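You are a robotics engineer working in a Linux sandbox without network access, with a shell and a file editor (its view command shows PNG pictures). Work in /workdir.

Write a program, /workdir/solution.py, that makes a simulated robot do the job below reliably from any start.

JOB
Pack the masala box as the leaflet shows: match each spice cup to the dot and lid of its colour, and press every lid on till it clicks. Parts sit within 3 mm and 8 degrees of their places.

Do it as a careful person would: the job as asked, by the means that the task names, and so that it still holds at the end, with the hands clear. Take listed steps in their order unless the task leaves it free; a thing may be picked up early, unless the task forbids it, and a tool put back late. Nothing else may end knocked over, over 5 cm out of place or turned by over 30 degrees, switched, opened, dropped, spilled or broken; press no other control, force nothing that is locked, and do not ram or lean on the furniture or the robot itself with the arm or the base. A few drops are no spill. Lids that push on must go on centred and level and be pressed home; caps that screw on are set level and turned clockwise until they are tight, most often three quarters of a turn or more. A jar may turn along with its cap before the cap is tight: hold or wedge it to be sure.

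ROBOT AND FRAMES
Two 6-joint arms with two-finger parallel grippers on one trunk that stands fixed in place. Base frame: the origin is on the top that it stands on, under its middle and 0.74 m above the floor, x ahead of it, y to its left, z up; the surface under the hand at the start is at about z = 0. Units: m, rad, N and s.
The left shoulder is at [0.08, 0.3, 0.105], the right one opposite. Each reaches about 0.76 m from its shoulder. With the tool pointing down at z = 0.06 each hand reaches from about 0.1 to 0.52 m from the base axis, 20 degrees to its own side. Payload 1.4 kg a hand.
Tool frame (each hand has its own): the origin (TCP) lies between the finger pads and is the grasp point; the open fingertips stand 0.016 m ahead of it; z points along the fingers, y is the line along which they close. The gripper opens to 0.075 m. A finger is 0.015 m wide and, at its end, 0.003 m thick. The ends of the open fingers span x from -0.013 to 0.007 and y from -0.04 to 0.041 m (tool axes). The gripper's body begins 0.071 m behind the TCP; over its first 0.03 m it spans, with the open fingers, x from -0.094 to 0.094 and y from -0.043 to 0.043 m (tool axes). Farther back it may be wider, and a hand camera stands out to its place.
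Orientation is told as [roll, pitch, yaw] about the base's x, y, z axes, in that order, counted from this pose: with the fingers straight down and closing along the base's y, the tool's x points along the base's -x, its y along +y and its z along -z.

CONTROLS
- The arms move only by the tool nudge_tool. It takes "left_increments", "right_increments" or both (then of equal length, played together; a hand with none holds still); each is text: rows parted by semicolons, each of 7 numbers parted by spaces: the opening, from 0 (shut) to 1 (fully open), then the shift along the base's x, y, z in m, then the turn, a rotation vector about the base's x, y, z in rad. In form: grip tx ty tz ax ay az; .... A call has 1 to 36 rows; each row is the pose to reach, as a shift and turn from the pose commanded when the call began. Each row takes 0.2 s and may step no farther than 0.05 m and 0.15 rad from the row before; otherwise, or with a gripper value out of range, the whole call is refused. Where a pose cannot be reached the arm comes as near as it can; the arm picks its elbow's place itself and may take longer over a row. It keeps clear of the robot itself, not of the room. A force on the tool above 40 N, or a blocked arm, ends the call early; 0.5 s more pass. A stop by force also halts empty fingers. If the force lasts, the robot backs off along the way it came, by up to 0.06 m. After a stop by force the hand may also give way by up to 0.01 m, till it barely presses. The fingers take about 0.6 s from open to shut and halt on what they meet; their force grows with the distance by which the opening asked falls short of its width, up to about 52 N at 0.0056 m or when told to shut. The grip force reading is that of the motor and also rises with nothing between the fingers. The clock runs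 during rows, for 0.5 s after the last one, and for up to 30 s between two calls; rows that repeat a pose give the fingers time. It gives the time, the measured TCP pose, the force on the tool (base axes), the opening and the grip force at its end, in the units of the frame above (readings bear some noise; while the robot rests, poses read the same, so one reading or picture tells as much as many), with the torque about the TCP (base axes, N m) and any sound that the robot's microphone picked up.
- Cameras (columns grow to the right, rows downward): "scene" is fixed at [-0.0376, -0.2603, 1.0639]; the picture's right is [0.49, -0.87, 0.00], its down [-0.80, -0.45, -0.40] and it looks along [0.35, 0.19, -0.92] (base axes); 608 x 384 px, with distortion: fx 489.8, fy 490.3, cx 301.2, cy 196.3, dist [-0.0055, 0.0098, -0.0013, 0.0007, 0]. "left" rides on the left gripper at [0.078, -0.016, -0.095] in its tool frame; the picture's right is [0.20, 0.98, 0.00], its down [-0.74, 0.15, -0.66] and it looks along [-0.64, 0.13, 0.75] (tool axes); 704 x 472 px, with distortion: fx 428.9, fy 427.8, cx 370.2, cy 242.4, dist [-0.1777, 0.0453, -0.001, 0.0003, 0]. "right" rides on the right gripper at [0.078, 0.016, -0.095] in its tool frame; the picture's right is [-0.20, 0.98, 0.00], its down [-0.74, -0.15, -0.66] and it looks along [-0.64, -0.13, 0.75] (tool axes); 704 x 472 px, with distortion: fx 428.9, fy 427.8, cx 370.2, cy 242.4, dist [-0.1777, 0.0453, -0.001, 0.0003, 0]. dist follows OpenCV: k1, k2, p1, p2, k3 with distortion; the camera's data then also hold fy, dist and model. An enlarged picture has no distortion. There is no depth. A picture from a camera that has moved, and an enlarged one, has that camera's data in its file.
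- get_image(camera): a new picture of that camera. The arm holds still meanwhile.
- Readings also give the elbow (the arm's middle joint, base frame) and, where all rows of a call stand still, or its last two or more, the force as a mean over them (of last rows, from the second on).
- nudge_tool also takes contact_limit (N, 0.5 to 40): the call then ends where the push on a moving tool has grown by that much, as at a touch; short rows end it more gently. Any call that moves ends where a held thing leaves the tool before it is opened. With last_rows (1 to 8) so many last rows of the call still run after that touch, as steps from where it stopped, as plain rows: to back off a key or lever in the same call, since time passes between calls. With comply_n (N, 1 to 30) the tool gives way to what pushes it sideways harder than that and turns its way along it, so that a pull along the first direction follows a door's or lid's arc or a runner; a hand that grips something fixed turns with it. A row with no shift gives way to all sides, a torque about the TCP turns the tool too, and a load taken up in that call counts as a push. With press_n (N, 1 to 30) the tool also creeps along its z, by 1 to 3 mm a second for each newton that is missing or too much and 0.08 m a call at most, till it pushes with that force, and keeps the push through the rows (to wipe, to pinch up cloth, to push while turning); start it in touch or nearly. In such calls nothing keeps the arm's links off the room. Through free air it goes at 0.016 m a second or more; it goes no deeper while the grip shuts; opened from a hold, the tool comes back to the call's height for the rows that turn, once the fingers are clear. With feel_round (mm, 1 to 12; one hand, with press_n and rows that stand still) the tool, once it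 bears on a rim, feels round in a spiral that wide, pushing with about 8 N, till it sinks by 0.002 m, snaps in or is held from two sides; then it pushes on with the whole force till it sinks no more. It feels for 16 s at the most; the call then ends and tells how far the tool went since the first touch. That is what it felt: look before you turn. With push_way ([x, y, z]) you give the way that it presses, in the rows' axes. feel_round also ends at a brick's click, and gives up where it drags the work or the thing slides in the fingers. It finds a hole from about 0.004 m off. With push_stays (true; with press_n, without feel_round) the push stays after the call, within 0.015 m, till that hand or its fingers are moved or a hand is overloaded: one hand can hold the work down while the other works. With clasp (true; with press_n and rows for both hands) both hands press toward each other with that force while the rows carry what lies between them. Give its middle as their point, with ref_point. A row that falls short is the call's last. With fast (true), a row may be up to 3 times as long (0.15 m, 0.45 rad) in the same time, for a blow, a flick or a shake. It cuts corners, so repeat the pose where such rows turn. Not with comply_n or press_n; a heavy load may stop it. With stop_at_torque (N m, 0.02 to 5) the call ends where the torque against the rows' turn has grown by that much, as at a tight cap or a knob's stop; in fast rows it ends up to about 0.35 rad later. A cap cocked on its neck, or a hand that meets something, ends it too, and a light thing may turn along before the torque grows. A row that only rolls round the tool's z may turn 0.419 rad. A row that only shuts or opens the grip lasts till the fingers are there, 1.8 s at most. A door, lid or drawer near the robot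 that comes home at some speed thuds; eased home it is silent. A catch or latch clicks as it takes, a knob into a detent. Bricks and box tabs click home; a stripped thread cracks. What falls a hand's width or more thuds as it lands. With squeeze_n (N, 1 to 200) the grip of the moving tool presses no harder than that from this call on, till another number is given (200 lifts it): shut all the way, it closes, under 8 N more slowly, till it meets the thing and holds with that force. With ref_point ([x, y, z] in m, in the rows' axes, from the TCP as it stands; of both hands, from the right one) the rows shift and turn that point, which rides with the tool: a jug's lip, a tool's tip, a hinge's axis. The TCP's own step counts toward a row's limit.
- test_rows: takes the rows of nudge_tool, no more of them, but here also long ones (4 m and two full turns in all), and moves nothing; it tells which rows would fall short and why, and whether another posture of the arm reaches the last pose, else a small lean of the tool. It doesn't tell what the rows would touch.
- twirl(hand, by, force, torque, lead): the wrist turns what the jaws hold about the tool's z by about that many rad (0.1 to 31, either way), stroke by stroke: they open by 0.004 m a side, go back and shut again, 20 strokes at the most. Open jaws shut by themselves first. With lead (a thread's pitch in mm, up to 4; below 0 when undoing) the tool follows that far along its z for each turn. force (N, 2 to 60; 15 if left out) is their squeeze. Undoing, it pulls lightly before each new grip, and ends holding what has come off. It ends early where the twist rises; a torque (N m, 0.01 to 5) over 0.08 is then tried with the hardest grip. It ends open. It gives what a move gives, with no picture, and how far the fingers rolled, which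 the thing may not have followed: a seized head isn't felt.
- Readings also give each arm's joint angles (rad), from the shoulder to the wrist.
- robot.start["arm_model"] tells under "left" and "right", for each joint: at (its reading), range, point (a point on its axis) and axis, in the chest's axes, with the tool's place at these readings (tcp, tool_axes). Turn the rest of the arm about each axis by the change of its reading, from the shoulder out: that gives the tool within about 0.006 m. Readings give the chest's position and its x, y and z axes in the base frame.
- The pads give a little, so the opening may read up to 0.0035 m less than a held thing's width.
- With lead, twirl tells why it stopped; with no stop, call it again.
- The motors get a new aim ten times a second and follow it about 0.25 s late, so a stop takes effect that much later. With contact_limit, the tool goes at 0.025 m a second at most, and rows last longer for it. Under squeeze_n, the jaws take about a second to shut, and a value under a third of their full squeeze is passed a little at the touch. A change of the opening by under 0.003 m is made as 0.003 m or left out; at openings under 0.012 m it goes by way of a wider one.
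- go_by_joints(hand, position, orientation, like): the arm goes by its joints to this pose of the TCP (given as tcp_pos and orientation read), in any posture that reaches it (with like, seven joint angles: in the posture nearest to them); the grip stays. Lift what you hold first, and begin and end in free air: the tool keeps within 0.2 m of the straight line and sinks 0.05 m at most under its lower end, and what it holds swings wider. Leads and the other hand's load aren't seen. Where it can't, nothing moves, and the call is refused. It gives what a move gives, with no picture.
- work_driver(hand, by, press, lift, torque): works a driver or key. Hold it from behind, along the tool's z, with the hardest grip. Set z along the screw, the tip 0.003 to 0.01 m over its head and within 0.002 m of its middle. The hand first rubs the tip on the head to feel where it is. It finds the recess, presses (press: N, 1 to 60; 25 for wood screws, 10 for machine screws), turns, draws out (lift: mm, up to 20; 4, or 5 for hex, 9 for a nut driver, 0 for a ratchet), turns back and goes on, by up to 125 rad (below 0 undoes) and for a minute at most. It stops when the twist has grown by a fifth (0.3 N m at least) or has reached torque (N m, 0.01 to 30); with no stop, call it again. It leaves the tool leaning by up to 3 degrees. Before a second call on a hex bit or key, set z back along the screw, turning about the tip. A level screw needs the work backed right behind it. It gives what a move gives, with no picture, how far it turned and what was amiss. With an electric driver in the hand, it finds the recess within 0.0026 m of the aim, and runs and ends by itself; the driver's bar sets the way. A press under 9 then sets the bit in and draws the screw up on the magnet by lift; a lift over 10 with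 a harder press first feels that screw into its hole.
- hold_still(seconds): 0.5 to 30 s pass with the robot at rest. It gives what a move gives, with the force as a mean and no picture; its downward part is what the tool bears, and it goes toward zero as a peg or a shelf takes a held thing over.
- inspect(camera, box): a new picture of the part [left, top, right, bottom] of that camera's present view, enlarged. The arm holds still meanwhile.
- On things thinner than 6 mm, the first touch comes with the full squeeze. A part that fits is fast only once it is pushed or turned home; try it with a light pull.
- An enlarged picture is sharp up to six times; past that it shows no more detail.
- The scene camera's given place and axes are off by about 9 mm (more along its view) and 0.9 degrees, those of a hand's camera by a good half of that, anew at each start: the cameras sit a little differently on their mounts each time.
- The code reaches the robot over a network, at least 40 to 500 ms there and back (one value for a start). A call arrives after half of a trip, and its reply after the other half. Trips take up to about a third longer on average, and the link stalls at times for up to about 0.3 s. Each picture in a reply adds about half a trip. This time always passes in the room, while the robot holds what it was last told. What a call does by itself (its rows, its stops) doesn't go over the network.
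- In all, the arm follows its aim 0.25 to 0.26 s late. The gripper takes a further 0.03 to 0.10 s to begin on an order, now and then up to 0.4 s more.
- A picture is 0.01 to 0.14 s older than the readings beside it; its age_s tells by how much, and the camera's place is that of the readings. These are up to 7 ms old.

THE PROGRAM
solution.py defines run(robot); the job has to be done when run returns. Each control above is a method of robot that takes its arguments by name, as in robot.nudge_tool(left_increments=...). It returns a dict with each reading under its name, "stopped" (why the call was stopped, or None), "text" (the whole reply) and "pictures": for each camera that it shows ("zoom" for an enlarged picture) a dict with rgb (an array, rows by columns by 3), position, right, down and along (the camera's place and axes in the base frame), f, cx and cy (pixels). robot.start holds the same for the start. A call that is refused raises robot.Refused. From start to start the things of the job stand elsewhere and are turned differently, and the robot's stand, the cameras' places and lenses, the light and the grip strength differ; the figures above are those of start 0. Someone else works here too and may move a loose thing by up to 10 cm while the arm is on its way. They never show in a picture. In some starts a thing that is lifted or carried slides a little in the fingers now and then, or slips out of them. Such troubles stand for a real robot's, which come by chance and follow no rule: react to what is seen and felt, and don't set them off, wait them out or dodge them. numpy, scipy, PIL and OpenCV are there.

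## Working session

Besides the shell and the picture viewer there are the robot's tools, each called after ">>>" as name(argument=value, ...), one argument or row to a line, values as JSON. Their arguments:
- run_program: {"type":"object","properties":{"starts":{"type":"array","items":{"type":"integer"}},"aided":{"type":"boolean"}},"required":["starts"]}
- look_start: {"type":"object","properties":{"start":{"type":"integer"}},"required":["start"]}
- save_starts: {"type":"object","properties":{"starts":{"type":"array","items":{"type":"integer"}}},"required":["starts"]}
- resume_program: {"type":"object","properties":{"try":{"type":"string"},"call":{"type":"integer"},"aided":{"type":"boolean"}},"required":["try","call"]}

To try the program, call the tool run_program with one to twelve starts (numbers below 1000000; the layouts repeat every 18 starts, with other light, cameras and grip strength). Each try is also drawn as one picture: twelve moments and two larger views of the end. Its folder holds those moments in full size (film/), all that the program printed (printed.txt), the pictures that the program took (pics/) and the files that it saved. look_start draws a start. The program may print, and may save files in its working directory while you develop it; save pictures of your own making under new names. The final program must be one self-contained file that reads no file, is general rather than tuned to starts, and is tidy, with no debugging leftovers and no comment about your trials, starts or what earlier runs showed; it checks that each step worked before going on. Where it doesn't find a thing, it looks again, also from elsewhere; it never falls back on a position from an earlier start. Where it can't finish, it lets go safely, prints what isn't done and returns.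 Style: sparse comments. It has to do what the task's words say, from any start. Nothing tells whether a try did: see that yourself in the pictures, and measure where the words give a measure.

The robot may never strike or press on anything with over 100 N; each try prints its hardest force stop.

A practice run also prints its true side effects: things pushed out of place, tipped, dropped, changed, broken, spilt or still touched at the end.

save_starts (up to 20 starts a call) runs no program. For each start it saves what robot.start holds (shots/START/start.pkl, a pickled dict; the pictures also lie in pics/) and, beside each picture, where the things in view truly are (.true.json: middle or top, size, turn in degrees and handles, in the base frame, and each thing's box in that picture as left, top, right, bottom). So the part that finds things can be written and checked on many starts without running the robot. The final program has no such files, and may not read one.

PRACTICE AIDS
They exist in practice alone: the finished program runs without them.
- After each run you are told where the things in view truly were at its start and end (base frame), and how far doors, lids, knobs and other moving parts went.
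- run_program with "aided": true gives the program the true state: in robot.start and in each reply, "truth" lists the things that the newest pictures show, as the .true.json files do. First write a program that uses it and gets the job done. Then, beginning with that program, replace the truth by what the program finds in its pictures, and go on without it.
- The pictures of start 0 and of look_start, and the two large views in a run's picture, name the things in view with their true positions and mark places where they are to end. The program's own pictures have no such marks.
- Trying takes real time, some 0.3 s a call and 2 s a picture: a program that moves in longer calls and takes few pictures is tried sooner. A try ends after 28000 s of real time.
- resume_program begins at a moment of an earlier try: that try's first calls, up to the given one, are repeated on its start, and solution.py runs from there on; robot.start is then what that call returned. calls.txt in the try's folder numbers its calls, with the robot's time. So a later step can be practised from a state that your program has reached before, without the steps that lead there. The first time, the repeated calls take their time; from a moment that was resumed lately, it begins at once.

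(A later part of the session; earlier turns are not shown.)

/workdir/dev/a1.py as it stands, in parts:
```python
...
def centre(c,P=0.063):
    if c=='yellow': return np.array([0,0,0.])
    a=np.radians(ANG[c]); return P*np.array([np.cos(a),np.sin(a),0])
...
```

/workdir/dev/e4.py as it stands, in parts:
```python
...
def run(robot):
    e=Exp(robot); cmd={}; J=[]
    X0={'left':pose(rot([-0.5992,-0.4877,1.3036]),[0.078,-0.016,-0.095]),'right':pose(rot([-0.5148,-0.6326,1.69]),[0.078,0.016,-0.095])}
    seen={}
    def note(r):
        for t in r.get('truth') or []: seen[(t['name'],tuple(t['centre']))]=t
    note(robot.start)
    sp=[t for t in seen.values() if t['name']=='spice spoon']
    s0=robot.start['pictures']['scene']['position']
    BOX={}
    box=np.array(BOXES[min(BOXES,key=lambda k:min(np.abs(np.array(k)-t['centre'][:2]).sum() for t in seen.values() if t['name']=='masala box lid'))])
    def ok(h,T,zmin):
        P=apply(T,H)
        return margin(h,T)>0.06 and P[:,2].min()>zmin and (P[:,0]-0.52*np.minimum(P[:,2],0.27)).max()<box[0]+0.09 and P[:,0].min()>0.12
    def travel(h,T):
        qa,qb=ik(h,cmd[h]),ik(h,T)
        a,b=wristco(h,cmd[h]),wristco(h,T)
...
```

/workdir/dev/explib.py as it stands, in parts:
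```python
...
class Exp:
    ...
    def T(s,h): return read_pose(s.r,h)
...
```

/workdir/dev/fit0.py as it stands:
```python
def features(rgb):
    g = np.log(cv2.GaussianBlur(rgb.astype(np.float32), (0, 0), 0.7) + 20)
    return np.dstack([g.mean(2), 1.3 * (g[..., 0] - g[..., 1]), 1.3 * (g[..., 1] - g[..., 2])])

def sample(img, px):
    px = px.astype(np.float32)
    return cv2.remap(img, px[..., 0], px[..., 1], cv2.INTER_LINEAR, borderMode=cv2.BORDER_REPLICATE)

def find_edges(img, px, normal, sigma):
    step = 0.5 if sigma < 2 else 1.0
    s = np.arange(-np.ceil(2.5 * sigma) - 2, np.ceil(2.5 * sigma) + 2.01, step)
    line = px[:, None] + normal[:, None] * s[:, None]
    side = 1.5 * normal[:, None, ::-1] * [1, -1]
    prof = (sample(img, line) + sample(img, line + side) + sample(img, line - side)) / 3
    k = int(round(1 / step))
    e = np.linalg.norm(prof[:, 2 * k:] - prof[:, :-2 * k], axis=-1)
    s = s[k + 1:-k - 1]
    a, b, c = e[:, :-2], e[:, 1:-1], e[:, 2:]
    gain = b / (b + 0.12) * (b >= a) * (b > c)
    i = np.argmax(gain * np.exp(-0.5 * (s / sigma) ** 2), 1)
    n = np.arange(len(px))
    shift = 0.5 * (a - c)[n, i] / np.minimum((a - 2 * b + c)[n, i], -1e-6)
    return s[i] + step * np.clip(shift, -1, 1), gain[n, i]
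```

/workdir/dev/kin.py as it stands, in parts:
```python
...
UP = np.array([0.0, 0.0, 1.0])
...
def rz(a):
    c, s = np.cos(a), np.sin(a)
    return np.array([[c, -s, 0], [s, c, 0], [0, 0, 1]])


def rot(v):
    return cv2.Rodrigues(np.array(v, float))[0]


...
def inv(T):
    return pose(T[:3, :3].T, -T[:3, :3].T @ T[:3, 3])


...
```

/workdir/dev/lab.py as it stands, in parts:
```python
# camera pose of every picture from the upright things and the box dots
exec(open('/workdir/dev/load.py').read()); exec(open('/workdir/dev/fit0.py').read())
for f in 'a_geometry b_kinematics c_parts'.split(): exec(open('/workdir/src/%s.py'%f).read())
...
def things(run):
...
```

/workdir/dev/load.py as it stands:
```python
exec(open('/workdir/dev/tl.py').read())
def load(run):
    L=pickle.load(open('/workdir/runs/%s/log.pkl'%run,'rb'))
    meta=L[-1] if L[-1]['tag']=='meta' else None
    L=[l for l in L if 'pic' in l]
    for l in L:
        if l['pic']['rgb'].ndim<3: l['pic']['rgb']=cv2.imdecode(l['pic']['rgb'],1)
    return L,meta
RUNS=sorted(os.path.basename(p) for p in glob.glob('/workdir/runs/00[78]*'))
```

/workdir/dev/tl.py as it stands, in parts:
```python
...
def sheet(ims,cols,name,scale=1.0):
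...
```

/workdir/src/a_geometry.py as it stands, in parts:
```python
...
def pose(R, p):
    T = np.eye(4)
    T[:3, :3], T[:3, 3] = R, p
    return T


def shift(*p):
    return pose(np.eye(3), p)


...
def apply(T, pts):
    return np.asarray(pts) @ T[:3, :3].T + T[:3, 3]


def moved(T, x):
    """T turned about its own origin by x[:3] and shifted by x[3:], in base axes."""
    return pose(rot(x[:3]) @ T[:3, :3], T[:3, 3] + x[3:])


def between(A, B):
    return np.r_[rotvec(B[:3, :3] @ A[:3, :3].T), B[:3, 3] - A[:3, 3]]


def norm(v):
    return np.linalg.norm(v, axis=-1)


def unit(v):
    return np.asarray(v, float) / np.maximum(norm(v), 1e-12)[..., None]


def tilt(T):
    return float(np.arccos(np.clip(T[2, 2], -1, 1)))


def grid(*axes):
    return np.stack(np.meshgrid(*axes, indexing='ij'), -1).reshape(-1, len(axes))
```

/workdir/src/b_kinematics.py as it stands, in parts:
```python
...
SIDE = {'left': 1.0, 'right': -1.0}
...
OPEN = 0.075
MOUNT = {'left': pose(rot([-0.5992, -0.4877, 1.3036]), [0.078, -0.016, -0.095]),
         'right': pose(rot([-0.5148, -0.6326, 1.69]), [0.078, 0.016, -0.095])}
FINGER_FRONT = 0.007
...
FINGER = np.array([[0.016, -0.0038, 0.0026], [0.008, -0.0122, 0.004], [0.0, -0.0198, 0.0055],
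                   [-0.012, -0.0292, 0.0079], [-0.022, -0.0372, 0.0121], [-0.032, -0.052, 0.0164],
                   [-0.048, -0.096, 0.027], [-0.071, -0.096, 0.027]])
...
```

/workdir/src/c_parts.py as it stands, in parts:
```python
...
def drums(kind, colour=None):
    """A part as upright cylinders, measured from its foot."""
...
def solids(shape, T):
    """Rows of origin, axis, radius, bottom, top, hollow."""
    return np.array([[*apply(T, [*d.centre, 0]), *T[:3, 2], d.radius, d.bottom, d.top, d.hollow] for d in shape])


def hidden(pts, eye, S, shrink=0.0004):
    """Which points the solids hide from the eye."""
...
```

View /workdir/tmp/m.png

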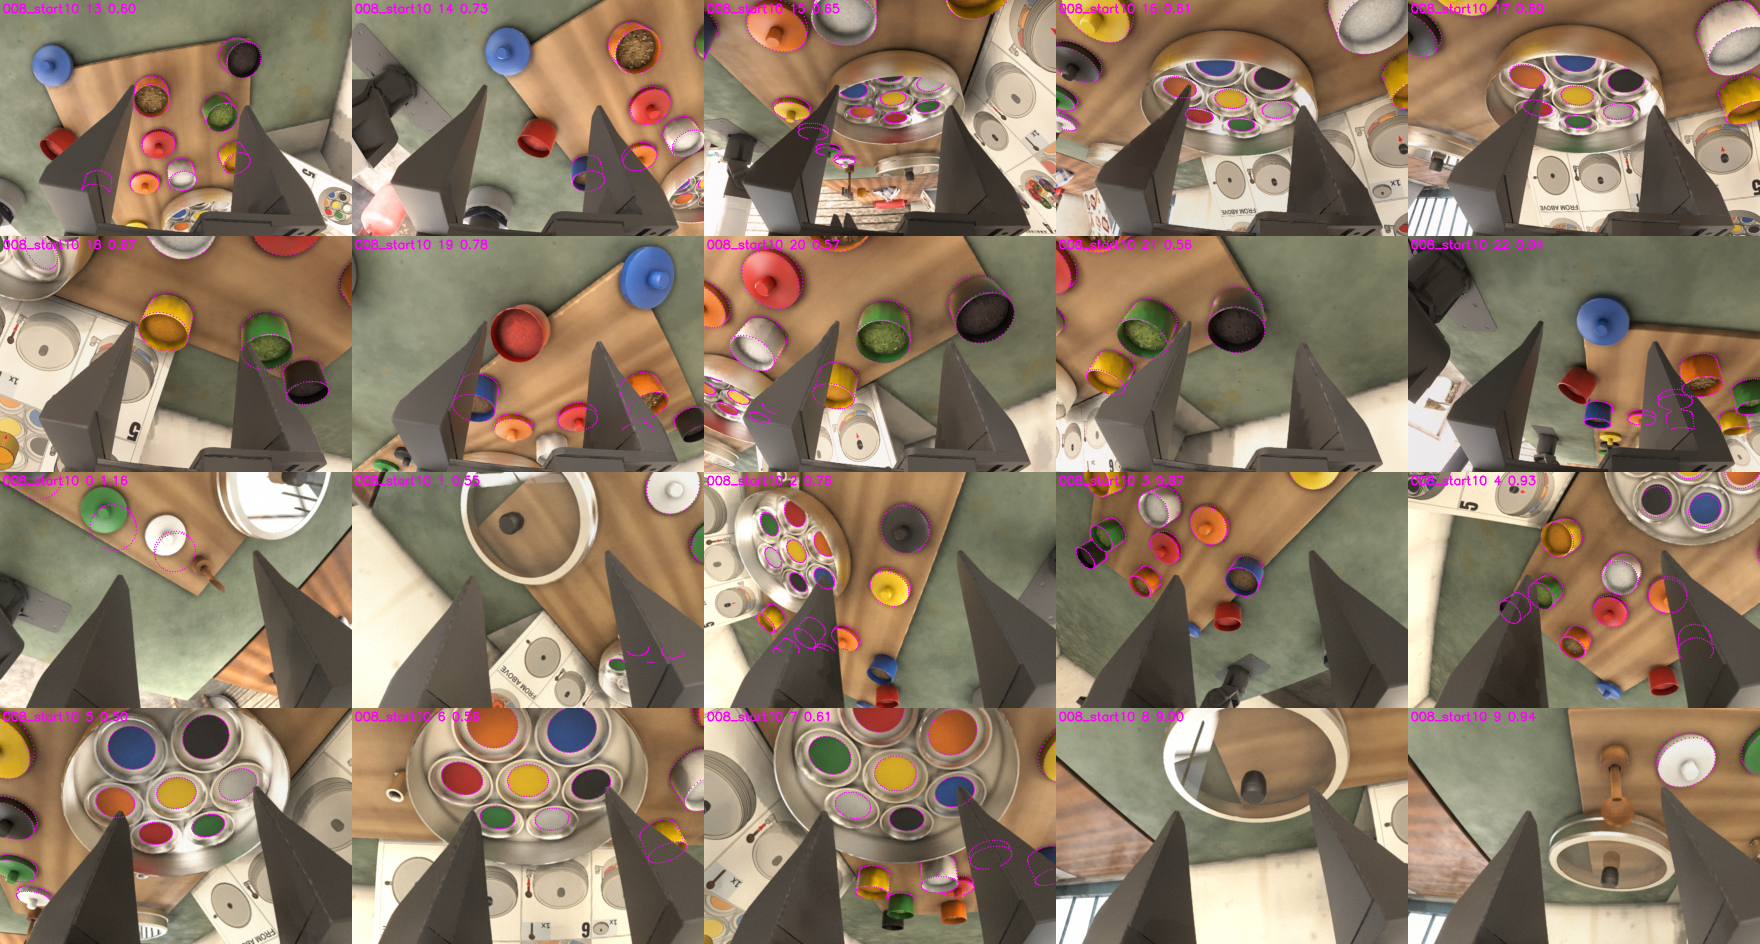

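```bash
cd /workdir; cat > src/d_view.py <<'E'
# ---------------------------------------------------------------- pictures

def sample(img, px):
    px = np.asarray(px, np.float32)
    flat = px.reshape(-1, 2)
    rows = np.resize(flat, (-(-len(flat) // 256), 256, 2))
    out = cv2.remap(img, rows, None, cv2.INTER_LINEAR, borderMode=cv2.BORDER_REPLICATE)
    return out.reshape(-1, *img.shape[2:])[:len(flat)].reshape(*px.shape[:-1], *img.shape[2:])


def tones(rgb):
    """Log brightness and two log colour ratios."""
    g = np.log(cv2.GaussianBlur(rgb.astype(np.float32), (0, 0), 0.7) + 20)
    return np.dstack([g.mean(2), 1.3 * (g[..., 0] - g[..., 1]), 1.3 * (g[..., 1] - g[..., 2])])


class View:
    def __init__(self, picture):
        self.rgb = np.ascontiguousarray(picture['rgb'])
        u, _, vt = np.linalg.svd(np.array([picture['right'], picture['down'], picture['along']], float).T)
        self.T = pose(u @ vt, picture['position'])
        self.f = np.array([picture['f'], picture.get('fy', picture['f'])], float)
        self.c = np.array([picture['cx'], picture['cy']], float)
        self.dist = np.zeros(5) if picture.get('dist') is None else np.array(picture['dist'], float)
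        self.size = np.array(self.rgb.shape[1::-1])
        self.tones = tones(self.rgb)
        self.hand_mask = np.zeros(self.rgb.shape[:2], np.float32)
        self.mount = None
        self.odds = None

    @property
    def eye(self):
        return self.T[:3, 3]

    def pixels(self, pts):
        z = np.maximum(pts[..., 2], 1e-3)
        x, y = pts[..., 0] / z, pts[..., 1] / z
        k1, k2, p1, p2, k3 = self.dist
        r2 = np.minimum(x * x + y * y, 2.0)
        g = 1 + r2 * (k1 + r2 * (k2 + r2 * k3))
        u = x * g + 2 * p1 * x * y + p2 * (r2 + 2 * x * x)
        v = y * g + 2 * p2 * x * y + p1 * (r2 + 2 * y * y)
        return np.clip(np.stack([u, v], -1) * self.f + self.c, -5000, 5000)

    def project(self, pts):
        return self.pixels(apply(inv(self.T), pts))

    def mask_fingers(self, mount, width):
        self.mount = mount
        for s in (1, -1):
            ring = np.array([[[x, s * (width / 2 + t), z] for x in (FINGER_FRONT, back) for t in (0, thick)]
                             for z, back, thick in FINGER])
            for piece in np.concatenate([ring[:-1], ring[1:]], 1):
                px = self.pixels(apply(inv(mount), piece)).round().astype(np.int32)
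                cv2.fillConvexPoly(self.hand_mask, cv2.convexHull(px), 1.0)
        self.hand_mask = cv2.dilate(self.hand_mask, np.ones((7, 7)))
        self.hand_mask[int(self.pixels(apply(inv(mount), [FINGER_FRONT, 0, -0.058]))[1]):] = 1

    def sees(self, pts):
        px = self.project(pts)
        ok = (px > 4).all(-1) & (px < self.size - 5).all(-1)
        if self.mount is not None:
            before = apply(self.mount @ inv(self.T), pts)[..., 0] > FINGER_FRONT + 0.001
            ok &= before | (sample(self.hand_mask, px) < 0.5)
        return ok


def find_edges(view, px, normal, sigma, colour=None, soft=0.12):
    """Distance along each normal to the likeliest edge, and its weight; colour (index or -1) lies inside."""
    step = 0.5 if sigma < 2 else 1.0
    reach = np.ceil(2.5 * sigma) + 3
    s = np.arange(-reach, reach + 0.01, step)
    line = px[:, None] + normal[:, None] * s[:, None]
    side = 1.5 * normal[:, None, ::-1] * [1, -1]
    tone = (sample(view.tones, line) + sample(view.tones, line + side) + sample(view.tones, line - side)) / 3
    k, n = int(round(1 / step)), np.arange(len(px))
    e = norm(tone[:, 2 * k:] - tone[:, :-2 * k])
    a, b, c = e[:, :-2], e[:, 1:-1], e[:, 2:]
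    s, line = s[k + 1:-k - 1], line[:, k + 1:-k - 1]
    gain = b / (b + soft) * (b >= a) * (b > c)
    if colour is not None:
        for index in set(colour) - {-1}:
            m = colour == index
            inner, outer = (sample(view.odds[index], line[m] + d * normal[m, None]) for d in (-2.5, 2.5))
            gain[m] *= 0.15 + 0.85 * np.sqrt(inner) * (1 - 0.6 * outer)
    i = np.argmax(gain * np.exp(-0.5 * (s / sigma) ** 2), 1)
    fine = 0.5 * (a - c)[n, i] / np.minimum((a - 2 * b + c)[n, i], -1e-6)
    return s[i] + step * np.clip(fine, -1, 1), gain[n, i]


def edge_map(view, blur):
    g = norm(np.dstack([cv2.Sobel(view.tones, -1, 1, 0), cv2.Sobel(view.tones, -1, 0, 1)])) / 4
    return cv2.GaussianBlur(g / (g + 0.2), (0, 0), blur)


def find_mount(hand, views):
    """The camera's place on the hand, from the outline of the open fingers."""
    front = [(FINGER_FRONT, t, z) for z, t in [(-0.032, 0.0162), (-0.022, 0.0119), (-0.012, 0.0077), (-0.006, 0.0063),
                                               (0.0, 0.0053), (0.008, 0.0038), (0.0155, 0.0025), (0.016, -0.0002)]]
    back = [(x, 0.0326 * (0.016 - z) - 0.0002, z) for z, x in [(0.016, -0.0038), (0.013, -0.007), (0.006, -0.0143),
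                                                               (0.0, -0.0198), (-0.012, -0.0292), (-0.022, -0.0372)]]
    line = np.array(front + back) + [0, OPEN / 2, 0]
    start, run = (np.vstack([a, a * [1, -1, 1]]) for a in (line[:-1], np.diff(line, axis=0)))
    pts = np.vstack([start + u * run for u in (0.1, 0.3, 0.5, 0.7, 0.9)])
    along = np.tile(unit(run), (5, 1))

    def image(x, p):
        return views[0].pixels(apply(inv(moved(MOUNT[hand], x)), p))

    offsets = grid(*[np.arange(-0.015, 0.0151, 0.001)] * 3)
    edges = sum(edge_map(v, 1.5) for v in views)
    x = np.r_[0, 0, 0, offsets[sample(edges, image(np.zeros(6), pts[::3] - offsets[:, None])).mean(1).argmax()]]
    for sigma in (4, 3, 2, 1.5, 1.5):
        px = image(x, pts)
        normal = unit((image(x, pts + 1e-4 * along) - px)[:, ::-1] * [1, -1])
        found = np.array([find_edges(v, px, normal, sigma, soft=0.5) for v in views])

        def misfit(y):
            gap = (((image(y, pts) - px) * normal).sum(1) - found[:, 0]) * found[:, 1]
            return np.r_[gap.ravel(), 50 * y[:3]]

        x = least_squares(misfit, x, loss='cauchy', f_scale=sigma / 6, x_scale=0.001).x
    return moved(MOUNT[hand], x), float(np.median(abs(found[:, 0])))


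E
sed -i "s/for f in 'a_geometry b_kinematics c_parts'.split(): .*/for f in sorted(glob.glob('\/workdir\/src\/[a-f]_*.py')): exec(compile(open(f).read(),f,'exec'))/; s/; exec(open('\/workdir\/dev\/fit0.py').read())//" dev/lab.py
cat > /tmp/t.py <<'E'
exec(open('/workdir/dev/lab.py').read())
M={}
for r in RUNS:
    L,m=load(r)
    for h in SIDE:
        V=[View(l['pic']) for l in L if l['hand']==h]
        X,res=find_mount(h,V); M[r,h]=X
        d=np.array([between(X,find_mount(h,V[i:i+3])[0]) for i in (0,3,6) if len(V)>i+1])
        print(r,h,'%.2f'%res,np.degrees(between(MOUNT[h],X)[:3]).round(2),(between(MOUNT[h],X)[3:]*1e3).round(1),'sub',np.degrees(abs(d[:,:3]).max(0)).round(2),(abs(d[:,3:]).max(0)*1e3).round(2))
pickle.dump(M,open('/workdir/tmp/mounts.pkl','wb'))
E
time python3 /tmp/t.py
```

```text
007_start0 left 0.24 [-0.16 -0.48 -0.26] [ 1.7  1.  -2.4] sub [0.11 0.12 0.14] [0.23 0.41 0.32]
007_start0 right 0.14 [-0.16  0.1  -0.67] [-4.5 -1.1  0. ] sub [0.01 0.03 0.05] [0.06 0.1  0.02]
007_start11 left 0.18 [ 0.34 -0.58  0.19] [ 5.9 -2.1  1.8] sub [0.07 0.03 0.08] [0.04 0.29 0.08]
007_start11 right 0.19 [0.08 0.43 0.26] [ 0.8 -2.5 -2.8] sub [0.09 0.15 0.13] [0.23 0.39 0.09]
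008_start10 left 0.17 [ 0.13 -0.33 -0.21] [ 5.7 -4.7 -5.2] sub [0.05 0.14 0.05] [0.19 0.18 0.36]
008_start10 right 0.16 [-0.14  0.    0.2 ] [-8.3 -2.8 11.5] sub [0.05 0.02 0.06] [0.06 0.17 0.04]
008_start13 left 0.17 [ 0.06 -0.45  0.25] [-6.2  0.9  8. ] sub [0.09 0.02 0.11] [0.08 0.32 0.22]
008_start13 right 0.17 [-0.03  0.27  0.04] [ 3.2 -1.   1.4] sub [0.03 0.04 0.04] [0.05 0.07 0.04]
008_start15 left 0.21 [-0.63 -0.29  0.47] [ 1.3  3.9 -7.9] sub [0.06 0.05 0.06] [0.15 0.17 0.15]
008_start15 right 0.22 [-0.71 -0.04 -0.67] [ 3.6  5.  -0.5] sub [0.1  0.07 0.24] [0.23 0.62 0.16]
008_start2 left 0.13 [-0.31 -0.21 -0.08] [-8.9  4.8  8.5] sub [0.02 0.09 0.05] [0.1  0.13 0.05]
008_start2 right 0.18 [-0.12 -0.11 -0.2 ] [  2.4   4.1 -10.9] sub [0.06 0.07 0.1 ] [0.18 0.31 0.13]
008_start3 left 0.16 [-0.11  0.07 -0.24] [ 6.4 -0.3 -5.9] sub [0.03 0.03 0.04] [0.09 0.1  0.07]
008_start3 right 0.17 [-0.54  0.09 -0.21] [ 1.9 -1.  -3. ] sub [0.05 0.02 0.05] [0.02 0.16 0.03]
008_start4 left 0.14 [0.1  0.12 0.02] [11.8 -0.2 -5.4] sub [0.07 0.17 0.17] [0.38 0.45 0.15]
008_start4 right 0.13 [-0.58  0.14 -0.11] [ 4.1 -3.  -0.8] sub [0.04 0.02 0.06] [0.02 0.14 0.08]
008_start5 left 0.19 [-0.01 -0.03  0.39] [-10.2  -0.2   4.4] sub [0.04 0.02 0.06] [0.08 0.17 0.05]
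008_start5 right 0.15 [-0.32  0.09  0.11] [ 2.2  1.3 -4.5] sub [0.03 0.04 0.05] [0.07 0.13 0.01]
008_start8 left 0.20 [ 0.43  0.11 -0.1 ] [ 9.4 -4.9 -6.2] sub [0.06 0.15 0.05] [0.08 0.15 0.32]
008_start8 right 0.18 [-0.48 -0.15 -0.36] [ 9.5  5.  -3.8] sub [0.08 0.02 0.16] [0.09 0.46 0.07]
real	0m16.067s
user	0m15.756s
sys	0m1.383s
```

```bash
cd /workdir; cat > /tmp/t.py <<'E'
exec(open('/workdir/dev/lab.py').read())
M=pickle.load(open('/workdir/tmp/mounts.pkl','rb')); P={(d['run'],d['i']):d for d in pickle.load(open('/workdir/tmp/poses.pkl','rb'))}
def hull(v,shape,T):
    m=np.zeros(v.rgb.shape[:2],np.uint8); a=np.arange(24)*np.pi/12
    for d in shape:
        p=apply(T,np.vstack([np.c_[d.centre[0]+d.radius*np.cos(a),d.centre[1]+d.radius*np.sin(a),0*a+z] for z in (d.bottom,d.top)]))
        c=apply(inv(v.T),p)
        if c[:,2].min()>0.01: cv2.fillConvexPoly(m,cv2.convexHull(v.project(p).round().astype(np.int32)),1)
    return m
K=lambda n:cv2.getStructuringElement(2,(n,n))
OUT=[]
for r in RUNS:
    L,m,o=things(r); B=shift(*m['box'][:2],0.012)
    for i,l in enumerate(L):
        d=P[r,i]; v=View(l['pic']); v.T=d['T']; v.mask_fingers(M[r,l['hand']],0.075)
        yy,xx=np.mgrid[:472:4,:704:4]; W=View.__dict__; 
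        K3=np.array([[v.f[0],0,v.c[0]],[0,v.f[1],v.c[1]],[0,0,1]]); n=cv2.undistortPoints(np.c_[xx.ravel(),yy.ravel()].astype(float)[:,None],K3,v.dist)[:,0]
        ray=np.c_[n,np.ones(len(n))]@v.T[:3,:3].T; t=(0.012-v.eye[2])/np.minimum(ray[:,2],-1e-3); w=v.eye+ray*t[:,None]-B[:3,3]
        w=cv2.resize(w.reshape(118,176,3).astype(np.float32),(704,472))
        lab=np.full((472,704),-1,np.int8)
        lab[(abs(w[...,0]+0.05)<0.15)&(abs(w[...,1])<0.385)]=8
        off=((abs(w[...,0]+0.05)>0.18)|(abs(w[...,1])>0.42))&(w[...,0]>-0.29)&(w[...,0]<0.2)&(abs(w[...,1])<0.5)&~((w[...,0]>0.08)&(abs(w[...,1])<0.26)); lab[off]=9
        items=[(k,shift(*t['centre'][:2],t['centre'][2]-t['size'][2]/2),t['tilt']) for k,t in o.items()]+[(('box',None),B,0)]
        items.sort(key=lambda it:-norm(it[1][:3,3]-v.eye))
        for k,T,tl in items:
            hm=hull(v,drums(*k),T); lab[cv2.dilate(hm,K(25 if tl else 11))>0]=-1
            if k[0] in('cup','lid') and tl==0 and d['med']<0.85 and d['n']>60:
                lab[cv2.erode(hm,K(7))>0]=COLOURS.index(k[1])+(0 if k[0]=='lid' else 20)
                if k[0]=='cup':
                    top=hull(v,[Drum(0.026,0.036,0.036)],T); fill=hull(v,[Drum(0.026,0.024,0.024)],T); lab[(top&fill&cv2.erode(hm,K(7)))>0]=COLOURS.index(k[1])+40
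            if k[0]=='box' and l['tag']=='box' and d['med']<0.85:
                top=cv2.erode(hull(v,[Drum(0.1,0.04,0.04)],T),K(7)); lab[top>0]=10
                for j,c in enumerate(COLOURS):
                    dm=hull(v,[Drum(0.0199,0.0035,0.0035,None,SEATS[c][:2])],T); lab[cv2.dilate(dm,K(11))>0]=-1; lab[(cv2.erode(dm,K(9))&top)>0]=60+j
        lab[cv2.dilate(v.hand_mask,K(7))>0]=-1; lab[cv2.erode(v.hand_mask,K(15))>0]=11
        OUT.append((r,i,l['hand'],lab))
        if r in('008_start15','008_start8','007_start11') and i%2==0: print(r,i,l['hand'],*[np.median(v.tones[lab==c],0).round(2) if (lab==c).sum()>200 else '-' for c in (8,9,11)])
pickle.dump(OUT,open('/workdir/tmp/labels.pkl','wb'))
E
time python3 /tmp/t.py
```

```text
007_start11 0 right [4.78 0.17 0.38] [ 4.72 -0.18  0.2 ] [ 4.33 -0.07  0.07]
007_start11 2 right [4.77 0.18 0.38] [ 4.77 -0.17  0.2 ] [ 4.2  -0.08  0.08]
007_start11 4 right [4.67 0.16 0.34] [ 4.51 -0.16  0.22] [ 4.19 -0.06  0.11]
007_start11 6 right [4.64 0.18 0.38] [ 4.53 -0.16  0.21] [ 4.22 -0.06  0.08]
007_start11 8 right [4.84 0.19 0.41] [ 4.65 -0.18  0.2 ] [ 4.38 -0.07  0.05]
007_start11 10 right [4.85 0.18 0.37] [ 4.7  -0.19  0.2 ] [ 4.5  -0.08  0.04]
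007_start11 12 right [4.64 0.17 0.36] [ 4.63 -0.16  0.21] [ 4.14 -0.06  0.1 ]
007_start11 14 left [4.76 0.36 0.48] [ 4.82 -0.03  0.27] [4.25 0.06 0.14]
007_start11 16 left [4.66 0.33 0.45] [ 4.73 -0.02  0.25] [4.29 0.09 0.15]
007_start11 18 left [4.67 0.34 0.46] [ 4.71 -0.02  0.29] [4.3  0.09 0.16]
007_start11 20 left [4.52 0.34 0.47] [ 4.63 -0.02  0.29] [4.27 0.08 0.16]
007_start11 22 left [4.71 0.34 0.45] [ 4.75 -0.02  0.27] [4.08 0.09 0.18]
008_start15 0 right [5.04 0.26 0.38] [ 4.99 -0.1   0.18] [4.58 0.   0.03]
008_start15 2 right [4.85 0.26 0.37] [ 5.02 -0.1   0.15] [4.19 0.03 0.11]
008_start15 4 right [4.7  0.27 0.35] [ 4.31 -0.05  0.25] [4.16 0.05 0.12]
008_start15 6 right [4.7  0.28 0.38] [ 4.46 -0.04  0.24] [4.36 0.03 0.09]
008_start15 8 right [4.91 0.28 0.4 ] [ 4.93 -0.09  0.2 ] [4.67 0.   0.02]
008_start15 10 right [4.84 0.27 0.37] [ 5.21 -0.09  0.11] [4.27 0.04 0.11]
008_start15 12 right [4.59 0.27 0.34] [ 4.65 -0.06  0.15] [4.08 0.04 0.11]
008_start15 14 left [4.69 0.2  0.36] [ 4.86 -0.19  0.11] [ 4.21 -0.09 -0.01]
008_start15 16 left [4.71 0.17 0.32] [ 4.69 -0.14  0.14] [ 4.31 -0.05  0.  ]
008_start15 18 left [4.64 0.2  0.35] [ 4.36 -0.15  0.18] [ 4.25 -0.06  0.02]
008_start15 20 left [4.73 0.2  0.35] [ 4.6  -0.18  0.14] [ 4.49 -0.09 -0.02]
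008_start15 22 left [4.59 0.19 0.35] [ 4.55 -0.18  0.15] [ 4.38 -0.1  -0.03]
008_start8 0 right [4.73 0.28 0.39] [ 4.7  -0.09  0.21] [4.54 0.01 0.04]
008_start8 2 right [4.88 0.28 0.39] [ 4.76 -0.06  0.22] [4.45 0.02 0.07]
008_start8 4 right [4.96 0.24 0.31] [ 5.33 -0.04  0.06] [4.42 0.04 0.1 ]
008_start8 6 right [5.03 0.19 0.23] [ 4.53 -0.07  0.22] [4.36 0.02 0.08]
008_start8 8 left [4.88 0.28 0.39] [ 4.72 -0.08  0.21] [4.26 0.03 0.09]
008_start8 10 left [5.06 0.25 0.34] [ 5.03 -0.09  0.2 ] [4.42 0.03 0.1 ]
008_start8 12 left [5.01 0.29 0.41] [ 4.96 -0.1   0.21] [4.87 0.01 0.07]
008_start8 14 left [4.9  0.27 0.39] [ 4.8  -0.07  0.22] [4.69 0.02 0.06]
008_start8 16 left [5.21 0.23 0.31] [ 5.05 -0.09  0.18] [4.49 0.05 0.12]
008_start8 18 left [4.87 0.22 0.28] [ 4.97 -0.08  0.21] [4.27 0.03 0.1 ]
008_start8 20 left [4.81 0.25 0.3 ] [ 4.98 -0.08  0.21] [4.31 0.03 0.11]
real	0m10.065s
user	0m10.025s
sys	0m0.291s
```

```bash
cd /workdir; cat > /tmp/t.py <<'E'
exec(open('/workdir/dev/lab.py').read())
M=pickle.load(open('/workdir/tmp/mounts.pkl','rb')); LB={(r,i):lab for r,i,h,lab in pickle.load(open('/workdir/tmp/labels.pkl','rb'))}
rng=np.random.default_rng(0); S={}
for r in RUNS:
    L,m=load(r)
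    for h in SIDE:
        V=[(View(l['pic']),LB[r,i]) for i,l in enumerate(L) if l['hand']==h]
        for v,lab in V: v.mask_fingers(M[r,h],0.075)
        wood=np.median(np.vstack([v.tones[lab==8] for v,lab in V]),0)
        A=np.vstack([v.tones[::4,::4][v.hand_mask[::4,::4]==0] for v,lab in V]); A=A[(A[:,0]<5.15)]
        c=np.array([0.28,0.39])
        for s in (0.12,0.08,0.05,0.04,0.04): w=np.exp(-0.5*((A[:,1:]-c)**2).sum(1)/s**2); c=w@A[:,1:]/w.sum()
        fing=np.median(np.vstack([v.tones[lab==11] for v,lab in V]),0)
        print(r,h,wood.round(2),c.round(2),'fing',fing.round(2))
        for v,lab in V:
            t=v.tones[::4,::4][v.hand_mask[::4,::4]==0]; ref=np.percentile(t[:,0],50)
            X=v.tones-[ref,*(c-[0.28,0.39])]
            for k in np.unique(lab):
                if k<0: continue
                x=X[lab==k]; S.setdefault(k,[]).append(x[rng.integers(len(x),size=min(len(x)//10+1,300))])
S={k:np.vstack(v) for k,v in S.items()}; pickle.dump(S,open('/workdir/tmp/colours.pkl','wb'))
col={0:(230,200,0),1:(220,0,0),2:(0,170,0),3:(255,255,255),4:(0,0,0),5:(0,0,255),6:(255,120,0),8:(140,90,50),9:(0,230,230),10:(200,0,200),11:(90,90,90)}
ims=[]
for grp in (0,20,40,60):
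  for ax in (0,1):
    im=np.full((440,440,3),170,np.uint8)
    for k in [8,9,10,11][:2+2*(grp==60)]+[grp+j for j in range(7)]:
        x=S[k][rng.integers(len(S[k]),size=1200)]
        p=np.c_[x[:,1]*190+180,290-x[:,2]*170] if ax==0 else np.c_[x[:,2]*170+150,220-x[:,0]*190]
        p=np.clip(p,0,439).astype(int); im[p[:,1],p[:,0]]=col[k%20]
    ims.append(im)
sheet(ims[::2]+ims[1::2],4,'m')
E
time python3 /tmp/t.py
```

```text
007_start0 left [4.84 0.28 0.39] [0.29 0.39] fing [4.44 0.04 0.11]
007_start0 right [4.79 0.26 0.36] [0.26 0.36] fing [4.36 0.01 0.07]
007_start11 left [4.64 0.34 0.46] [0.34 0.46] fing [4.24 0.08 0.16]
007_start11 right [4.79 0.18 0.38] [0.18 0.38] fing [ 4.26 -0.07  0.08]
008_start10 left [4.92 0.32 0.4 ] [0.33 0.4 ] fing [4.62 0.1  0.12]
008_start10 right [4.91 0.31 0.42] [0.31 0.42] fing [4.5  0.09 0.14]
008_start13 left [4.93 0.28 0.4 ] [0.28 0.4 ] fing [4.57 0.05 0.12]
008_start13 right [4.88 0.29 0.41] [0.29 0.41] fing [4.48 0.05 0.12]
008_start15 left [4.63 0.2  0.35] [0.2  0.34] fing [ 4.31 -0.07  0.  ]
008_start15 right [4.86 0.27 0.37] [0.27 0.37] fing [4.31 0.03 0.1 ]
008_start2 left [4.85 0.31 0.46] [0.31 0.46] fing [4.25 0.06 0.15]
008_start2 right [4.84 0.28 0.42] [0.28 0.42] fing [4.37 0.04 0.13]
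008_start3 left [4.95 0.31 0.44] [0.32 0.45] fing [4.52 0.06 0.13]
008_start3 right [4.89 0.36 0.45] [0.36 0.44] fing [4.53 0.12 0.14]
008_start4 left [4.85 0.34 0.43] [0.34 0.43] fing [4.46 0.08 0.12]
008_start4 right [4.83 0.27 0.4 ] [0.27 0.39] fing [4.42 0.02 0.08]
008_start5 left [4.84 0.32 0.45] [0.32 0.45] fing [4.38 0.06 0.13]
008_start5 right [4.78 0.34 0.42] [0.33 0.41] fing [4.31 0.09 0.11]
008_start8 left [4.99 0.26 0.37] [0.27 0.38] fing [4.53 0.02 0.09]
008_start8 right [4.86 0.26 0.37] [0.26 0.36] fing [4.38 0.02 0.08]
real	0m7.492s
user	0m7.414s
sys	0m0.235s
```

View /workdir/tmp/m.png

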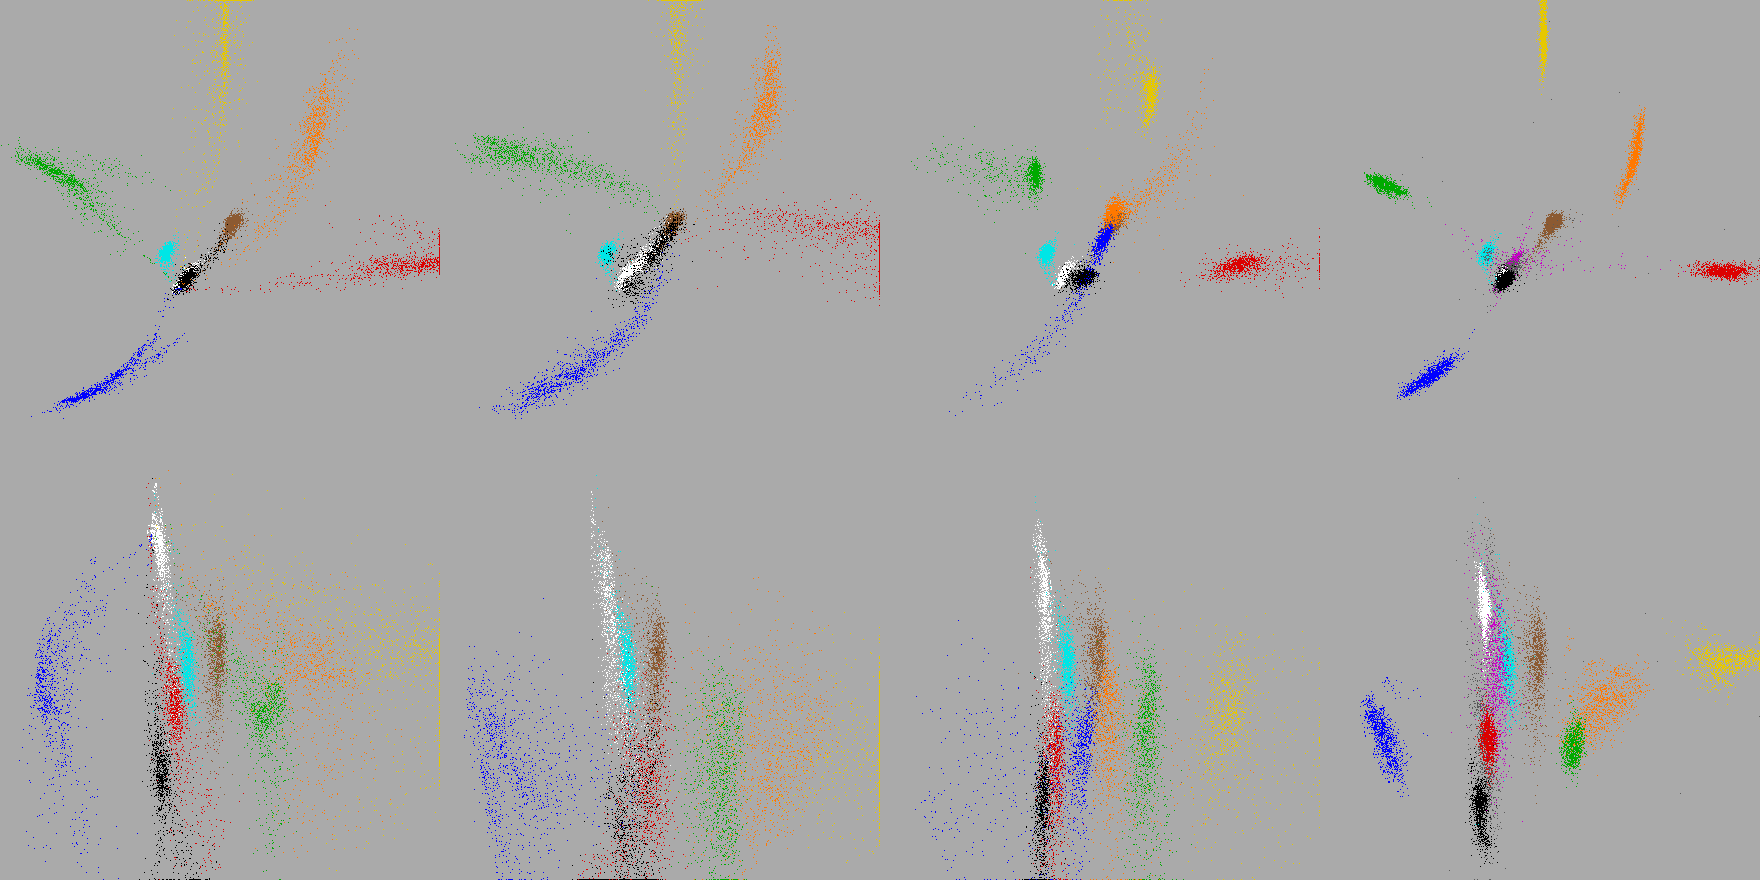

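```bash
cd /workdir; cat > src/e_find.py <<'E'
# ---------------------------------------------------------------- finding things

Fit = namedtuple('Fit', 'T quality seen info')
NOTHING = np.zeros((0, 10))
WOOD, TABLE = np.array([0.24, 0.28]), np.array([-0.11, 0.11])
GROUND = len(COLOURS)


def ramp(x, zero, one):
    return np.clip((x - zero) / (one - zero), 0, 1)


def find_grey(views, start):
    """A camera's colour cast, from the wood of the board."""
    ratios = np.vstack([v.tones[::4, ::4, 1:].reshape(-1, 2) for v in views])
    wood = np.asarray(start) + WOOD
    for width in (0.1, 0.07, 0.05, 0.04):
        w = np.exp(-0.5 * (norm(ratios - wood) / width) ** 2) + 1e-12
        wood = w @ ratios / w.sum()
    return wood - WOOD


def classify(view, grey):
    """Per pixel, the odds of each part colour and of bare board or table."""
    light, ratios = view.tones[..., 0], view.tones[..., 1:] - np.float32(grey)
    strength = np.hypot(ratios[..., 0], ratios[..., 1])
    hue = np.degrees(np.arctan2(ratios[..., 1], ratios[..., 0]))

    def vivid(middle, width, weak, full):
        return ramp(abs((hue - middle + 180) % 360 - 180), width + 6, width - 6) * ramp(strength, weak, full)

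    def near(centre, radius):
        return ramp(np.hypot(ratios[..., 0] - centre[0], ratios[..., 1] - centre[1]), 1.3 * radius, 0.7 * radius)

    ground = np.maximum(near(WOOD, 0.11), near(TABLE, 0.08)) * (1 - view.hand_mask)
    sums = cv2.resize(np.dstack([ground * light, ground]), None, fx=0.125, fy=0.125, interpolation=cv2.INTER_AREA)
    sums = cv2.GaussianBlur(sums, (0, 0), 6) + 0.1 * sums.mean((0, 1)) + 1e-4 * np.array([np.median(light), 1])
    light = light - cv2.resize(sums[..., 0] / sums[..., 1], tuple(view.size))
    ground = ground * ramp(light, -0.7, -0.45)
    plain = ramp(strength, 0.4, 0.27) * (1 - ground)
    odds = {'yellow': vivid(83, 15, 0.3, 0.55), 'orange': vivid(50, 17, 0.45, 0.62), 'red': vivid(4, 22, 0.2, 0.4),
            'green': vivid(132, 32, 0.25, 0.42), 'blue': vivid(235, 45, 0.12, 0.28),
            'white': plain * ramp(light, -0.35, 0.0), 'black': plain * ramp(light, -0.1, -0.4)}
    view.odds = np.array([odds[c] for c in COLOURS] + [ground], np.float32)


def outline(view, shape, T, others=NOTHING, spacing=5.0):
    """Visible edge points, their pixels, outward normals and inner colours, and the share that is in sight."""
    eye = apply(inv(T), view.eye)
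    rows = []
    for d in shape:
        centre = np.array([*d.centre, 0])
        to_eye = eye - centre
        scale = view.f[0] / max(norm(to_eye), 0.05) / spacing
        a = np.linspace(0, 2 * np.pi, int(np.clip(6.3 * d.radius * scale, 12, 240)), endpoint=False)
        out = np.c_[np.cos(a), np.sin(a), 0 * a]
        facing = out @ to_eye > d.radius
        colour = -1 if d.colour is None else COLOURS.index(d.colour)
        tall = d.top > d.bottom
        ring = centre + d.radius * out
        rows.append((ring + d.top * UP, np.cross(UP, out), out, np.where(facing & tall, -1, colour)))
        if tall and facing.any():
            rows.append(((ring + d.bottom * UP)[facing], np.cross(UP, out[facing]), out[facing],
                         np.full(facing.sum(), colour)))
            count = int((d.top - d.bottom) * scale * norm(unit(to_eye)[:2]))
            z = np.linspace(d.bottom, d.top, count + 2)[1:-1, None]
            for s in (1, -1):
                flank = rz(s * np.arccos(d.radius / norm(to_eye[:2]))) @ unit(to_eye * [1, 1, 0])
                rows.append((centre + d.radius * flank + z * UP, UP + 0 * z, flank + 0 * z, np.full(count, colour)))
    pts, along, out, colour = (np.concatenate(column) for column in zip(*rows))
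    pts, along, out = apply(T, pts), along @ T[:3, :3].T, out @ T[:3, :3].T
    own = ~hidden(pts, view.eye, solids(shape, T))
    ok = own & view.sees(pts) & ~hidden(pts, view.eye, others, -0.001)
    pts, px = pts[ok], view.project(pts[ok])
    normal = unit((view.project(pts + 1e-4 * along[ok]) - px)[:, ::-1] * [1, -1])
    normal *= np.sign(((view.project(pts + 1e-4 * out[ok]) - px) * normal).sum(1))[:, None]
    return pts, px, normal, colour[ok], ok.sum() / max(own.sum(), 1)


def fit(view, shape, T, turn, slide, sigmas=(4, 3, 2, 1.5, 1.2), others=NOTHING, expected=None):
    """Fits a shape's edges; turn (rad) and slide (m) say how far it may be from the expected pose."""
    expected = T if expected is None else expected
    prior = np.diag(1 / np.r_[np.broadcast_to(turn, 3), np.broadcast_to(slide, 3)] ** 2)
    for sigma in sigmas:
        pts, px, normal, colour, seen = outline(view, shape, T, others)
        if len(pts) < 12:
            return Fit(T, 0.0, 0.0, 0 * prior)
        gap, weight = find_edges(view, px, normal, sigma, colour)
        G = ((view.project(pts + 1e-5 * np.eye(3)[:, None]) - px) * normal).sum(-1).T / 1e-5
        J, x, off = np.c_[np.cross(pts - T[:3, 3], G), G], np.zeros(6), between(expected, T)
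        for _ in range(5):
            w = weight / (1 + ((gap - J @ x) / (0.5 * sigma)) ** 2) / sigma ** 2
            info = J.T @ (J * w[:, None])
            x = np.linalg.solve(info + prior, J.T @ (w * gap) - prior @ off)
        T = moved(T, x)
    return Fit(T, float(np.mean(weight * np.exp(-((gap - J @ x) / 1.5) ** 2))), seen, info)


def slide_match(view, shape, T, reach, others=NOTHING):
    """Slides a shape across the picture, at its own height, to where its colour fits best."""
    pts, px, normal, colour, _ = outline(view, shape, T, others, 7.0)
    if (colour >= 0).sum() < 8:
        return 0.0, T
    mid = pts.mean(0)
    scale = view.f[0] / norm(mid - view.eye)
    step = max(0.0025, reach / 8)
    moves = grid(*[np.arange(-reach, reach + 1e-6, step)] * 2, [0])
    slid = (view.project(mid + moves) - view.project(mid))[:, None]
    score = 0
    for index in set(colour) - {-1}:
        m = colour == index
        inner, outer = (sample(view.odds[index], px[m] + slid + s * scale * step * normal[m]) for s in (-1, 1))
        score = score + (inner - outer).sum(1) / (colour >= 0).sum()
    return float(score.max()), shift(*moves[score.argmax()]) @ T


def match(view, kind, colour, p, reach=0.02, others=NOTHING):
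    """The best pose of a cup or lid near p, standing or leaning."""
    shape = drums(kind, colour)
    middle = shift(0, 0, -shape[0].top / 2)
    leans = [np.eye(3)] + [rot(0.37 * np.array([np.cos(a), np.sin(a), 0])) for a in np.arange(8) * np.pi / 4]
    ray = np.asarray(p) - view.eye
    p = view.eye + ray * (BOARD + shape[0].top / 2 - view.eye[2]) / ray[2]
    tries = [slide_match(view, shape, pose(R, p) @ middle, reach, others) for R in leans]
    tries = tries[:1] + sorted(tries[1:], key=lambda t: -t[0])[:2]
    fits = [fit(view, shape, T, 0.15, (0.01, 0.01, 0.004), others=others) for score, T in tries if score > 0.12]
    return max(fits, key=lambda f: f.quality - 0.05 * tilt(f.T), default=Fit(shift(*p), 0.0, 0.0, None))


def top_view(view, maps, low, high, z, step):
    """Maps laid onto a level plane, with the plane's points; zero where out of sight."""
    xs, ys = np.arange(low[0], high[0], step), np.arange(low[1], high[1], step)
    pts = grid(xs, ys, [z]).reshape(len(xs), len(ys), 3)
    px, ok = view.project(pts), view.sees(pts)
    return [sample(m, px) * ok for m in maps], pts


def spots(view, colour, low, high):
    """Places where a colour gathers over about a cup's width."""
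    (flat,), pts = top_view(view, [view.odds[COLOURS.index(colour)]], low, high, 0.027, 0.004)
    blob = cv2.GaussianBlur(flat, (0, 0), 4.5) - 0.8 * cv2.GaussianBlur(flat, (0, 0), 12)
    peaks = (blob == cv2.dilate(blob, np.ones((9, 9)))) & (blob > 0.12)
    return pts[peaks][np.argsort(-blob[peaks])][:6]


E
cat > dev/evalset.py <<'E'
exec(open('/workdir/dev/lab.py').read())
MT=pickle.load(open('/workdir/tmp/mounts.pkl','rb')); PO={(d['run'],d['i']):d for d in pickle.load(open('/workdir/tmp/poses.pkl','rb'))}
def views(r):
    L,m,o=things(r); V=[]
    for i,l in enumerate(L):
        v=View(l['pic']); v.raw=v.T; v.T=PO[r,i]['T'] if PO[r,i]['med']<0.85 else PO[r,i]['T0']; v.mask_fingers(MT[r,l['hand']],0.075); v.hand=l['hand']; v.tag=l['tag']; v.l=l; V.append(v)
    for h in SIDE:
        g=find_grey([v for v in V if v.hand==h],(0.04,0.11))
        for v in V:
            if v.hand==h: classify(v,g)
    return V,shift(*m['box'][:2],0.012),o
PAL=np.array([(230,200,0),(220,0,0),(0,170,0),(255,255,255),(0,0,0),(0,0,255),(255,120,0),(150,120,140)],float)
def paint(v):
    o=v.odds; s=o.sum(0)[...,None]; im=np.einsum('khw,kc->hwc',o,PAL)/np.maximum(s,1)+np.maximum(1-s,0)*[0,200,200]
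    return (im*(1-0.5*v.hand_mask[...,None])).astype(np.uint8)
def draw(im,v,shape,T,c=(255,0,255),k=1,o=(0,0),others=NOTHING):
    for p in outline(v,shape,T,others)[1]: cv2.circle(im,tuple(np.round((p-o)*k+(k-1)/2).astype(int)),1,c,-1)
E
cat > /tmp/t.py <<'E'
exec(open('/workdir/dev/evalset.py').read())
ims=[]
for r in RUNS:
    V,B,o=views(r); S=[v for v in V if v.tag=='survey']
    ims+=[paint(S[2]),paint(S[-1])]
sheet(ims,5,'m',0.5)
E
time python3 /tmp/t.py
```

```text
real	0m11.739s
user	0m12.018s
sys	0m0.981s
```

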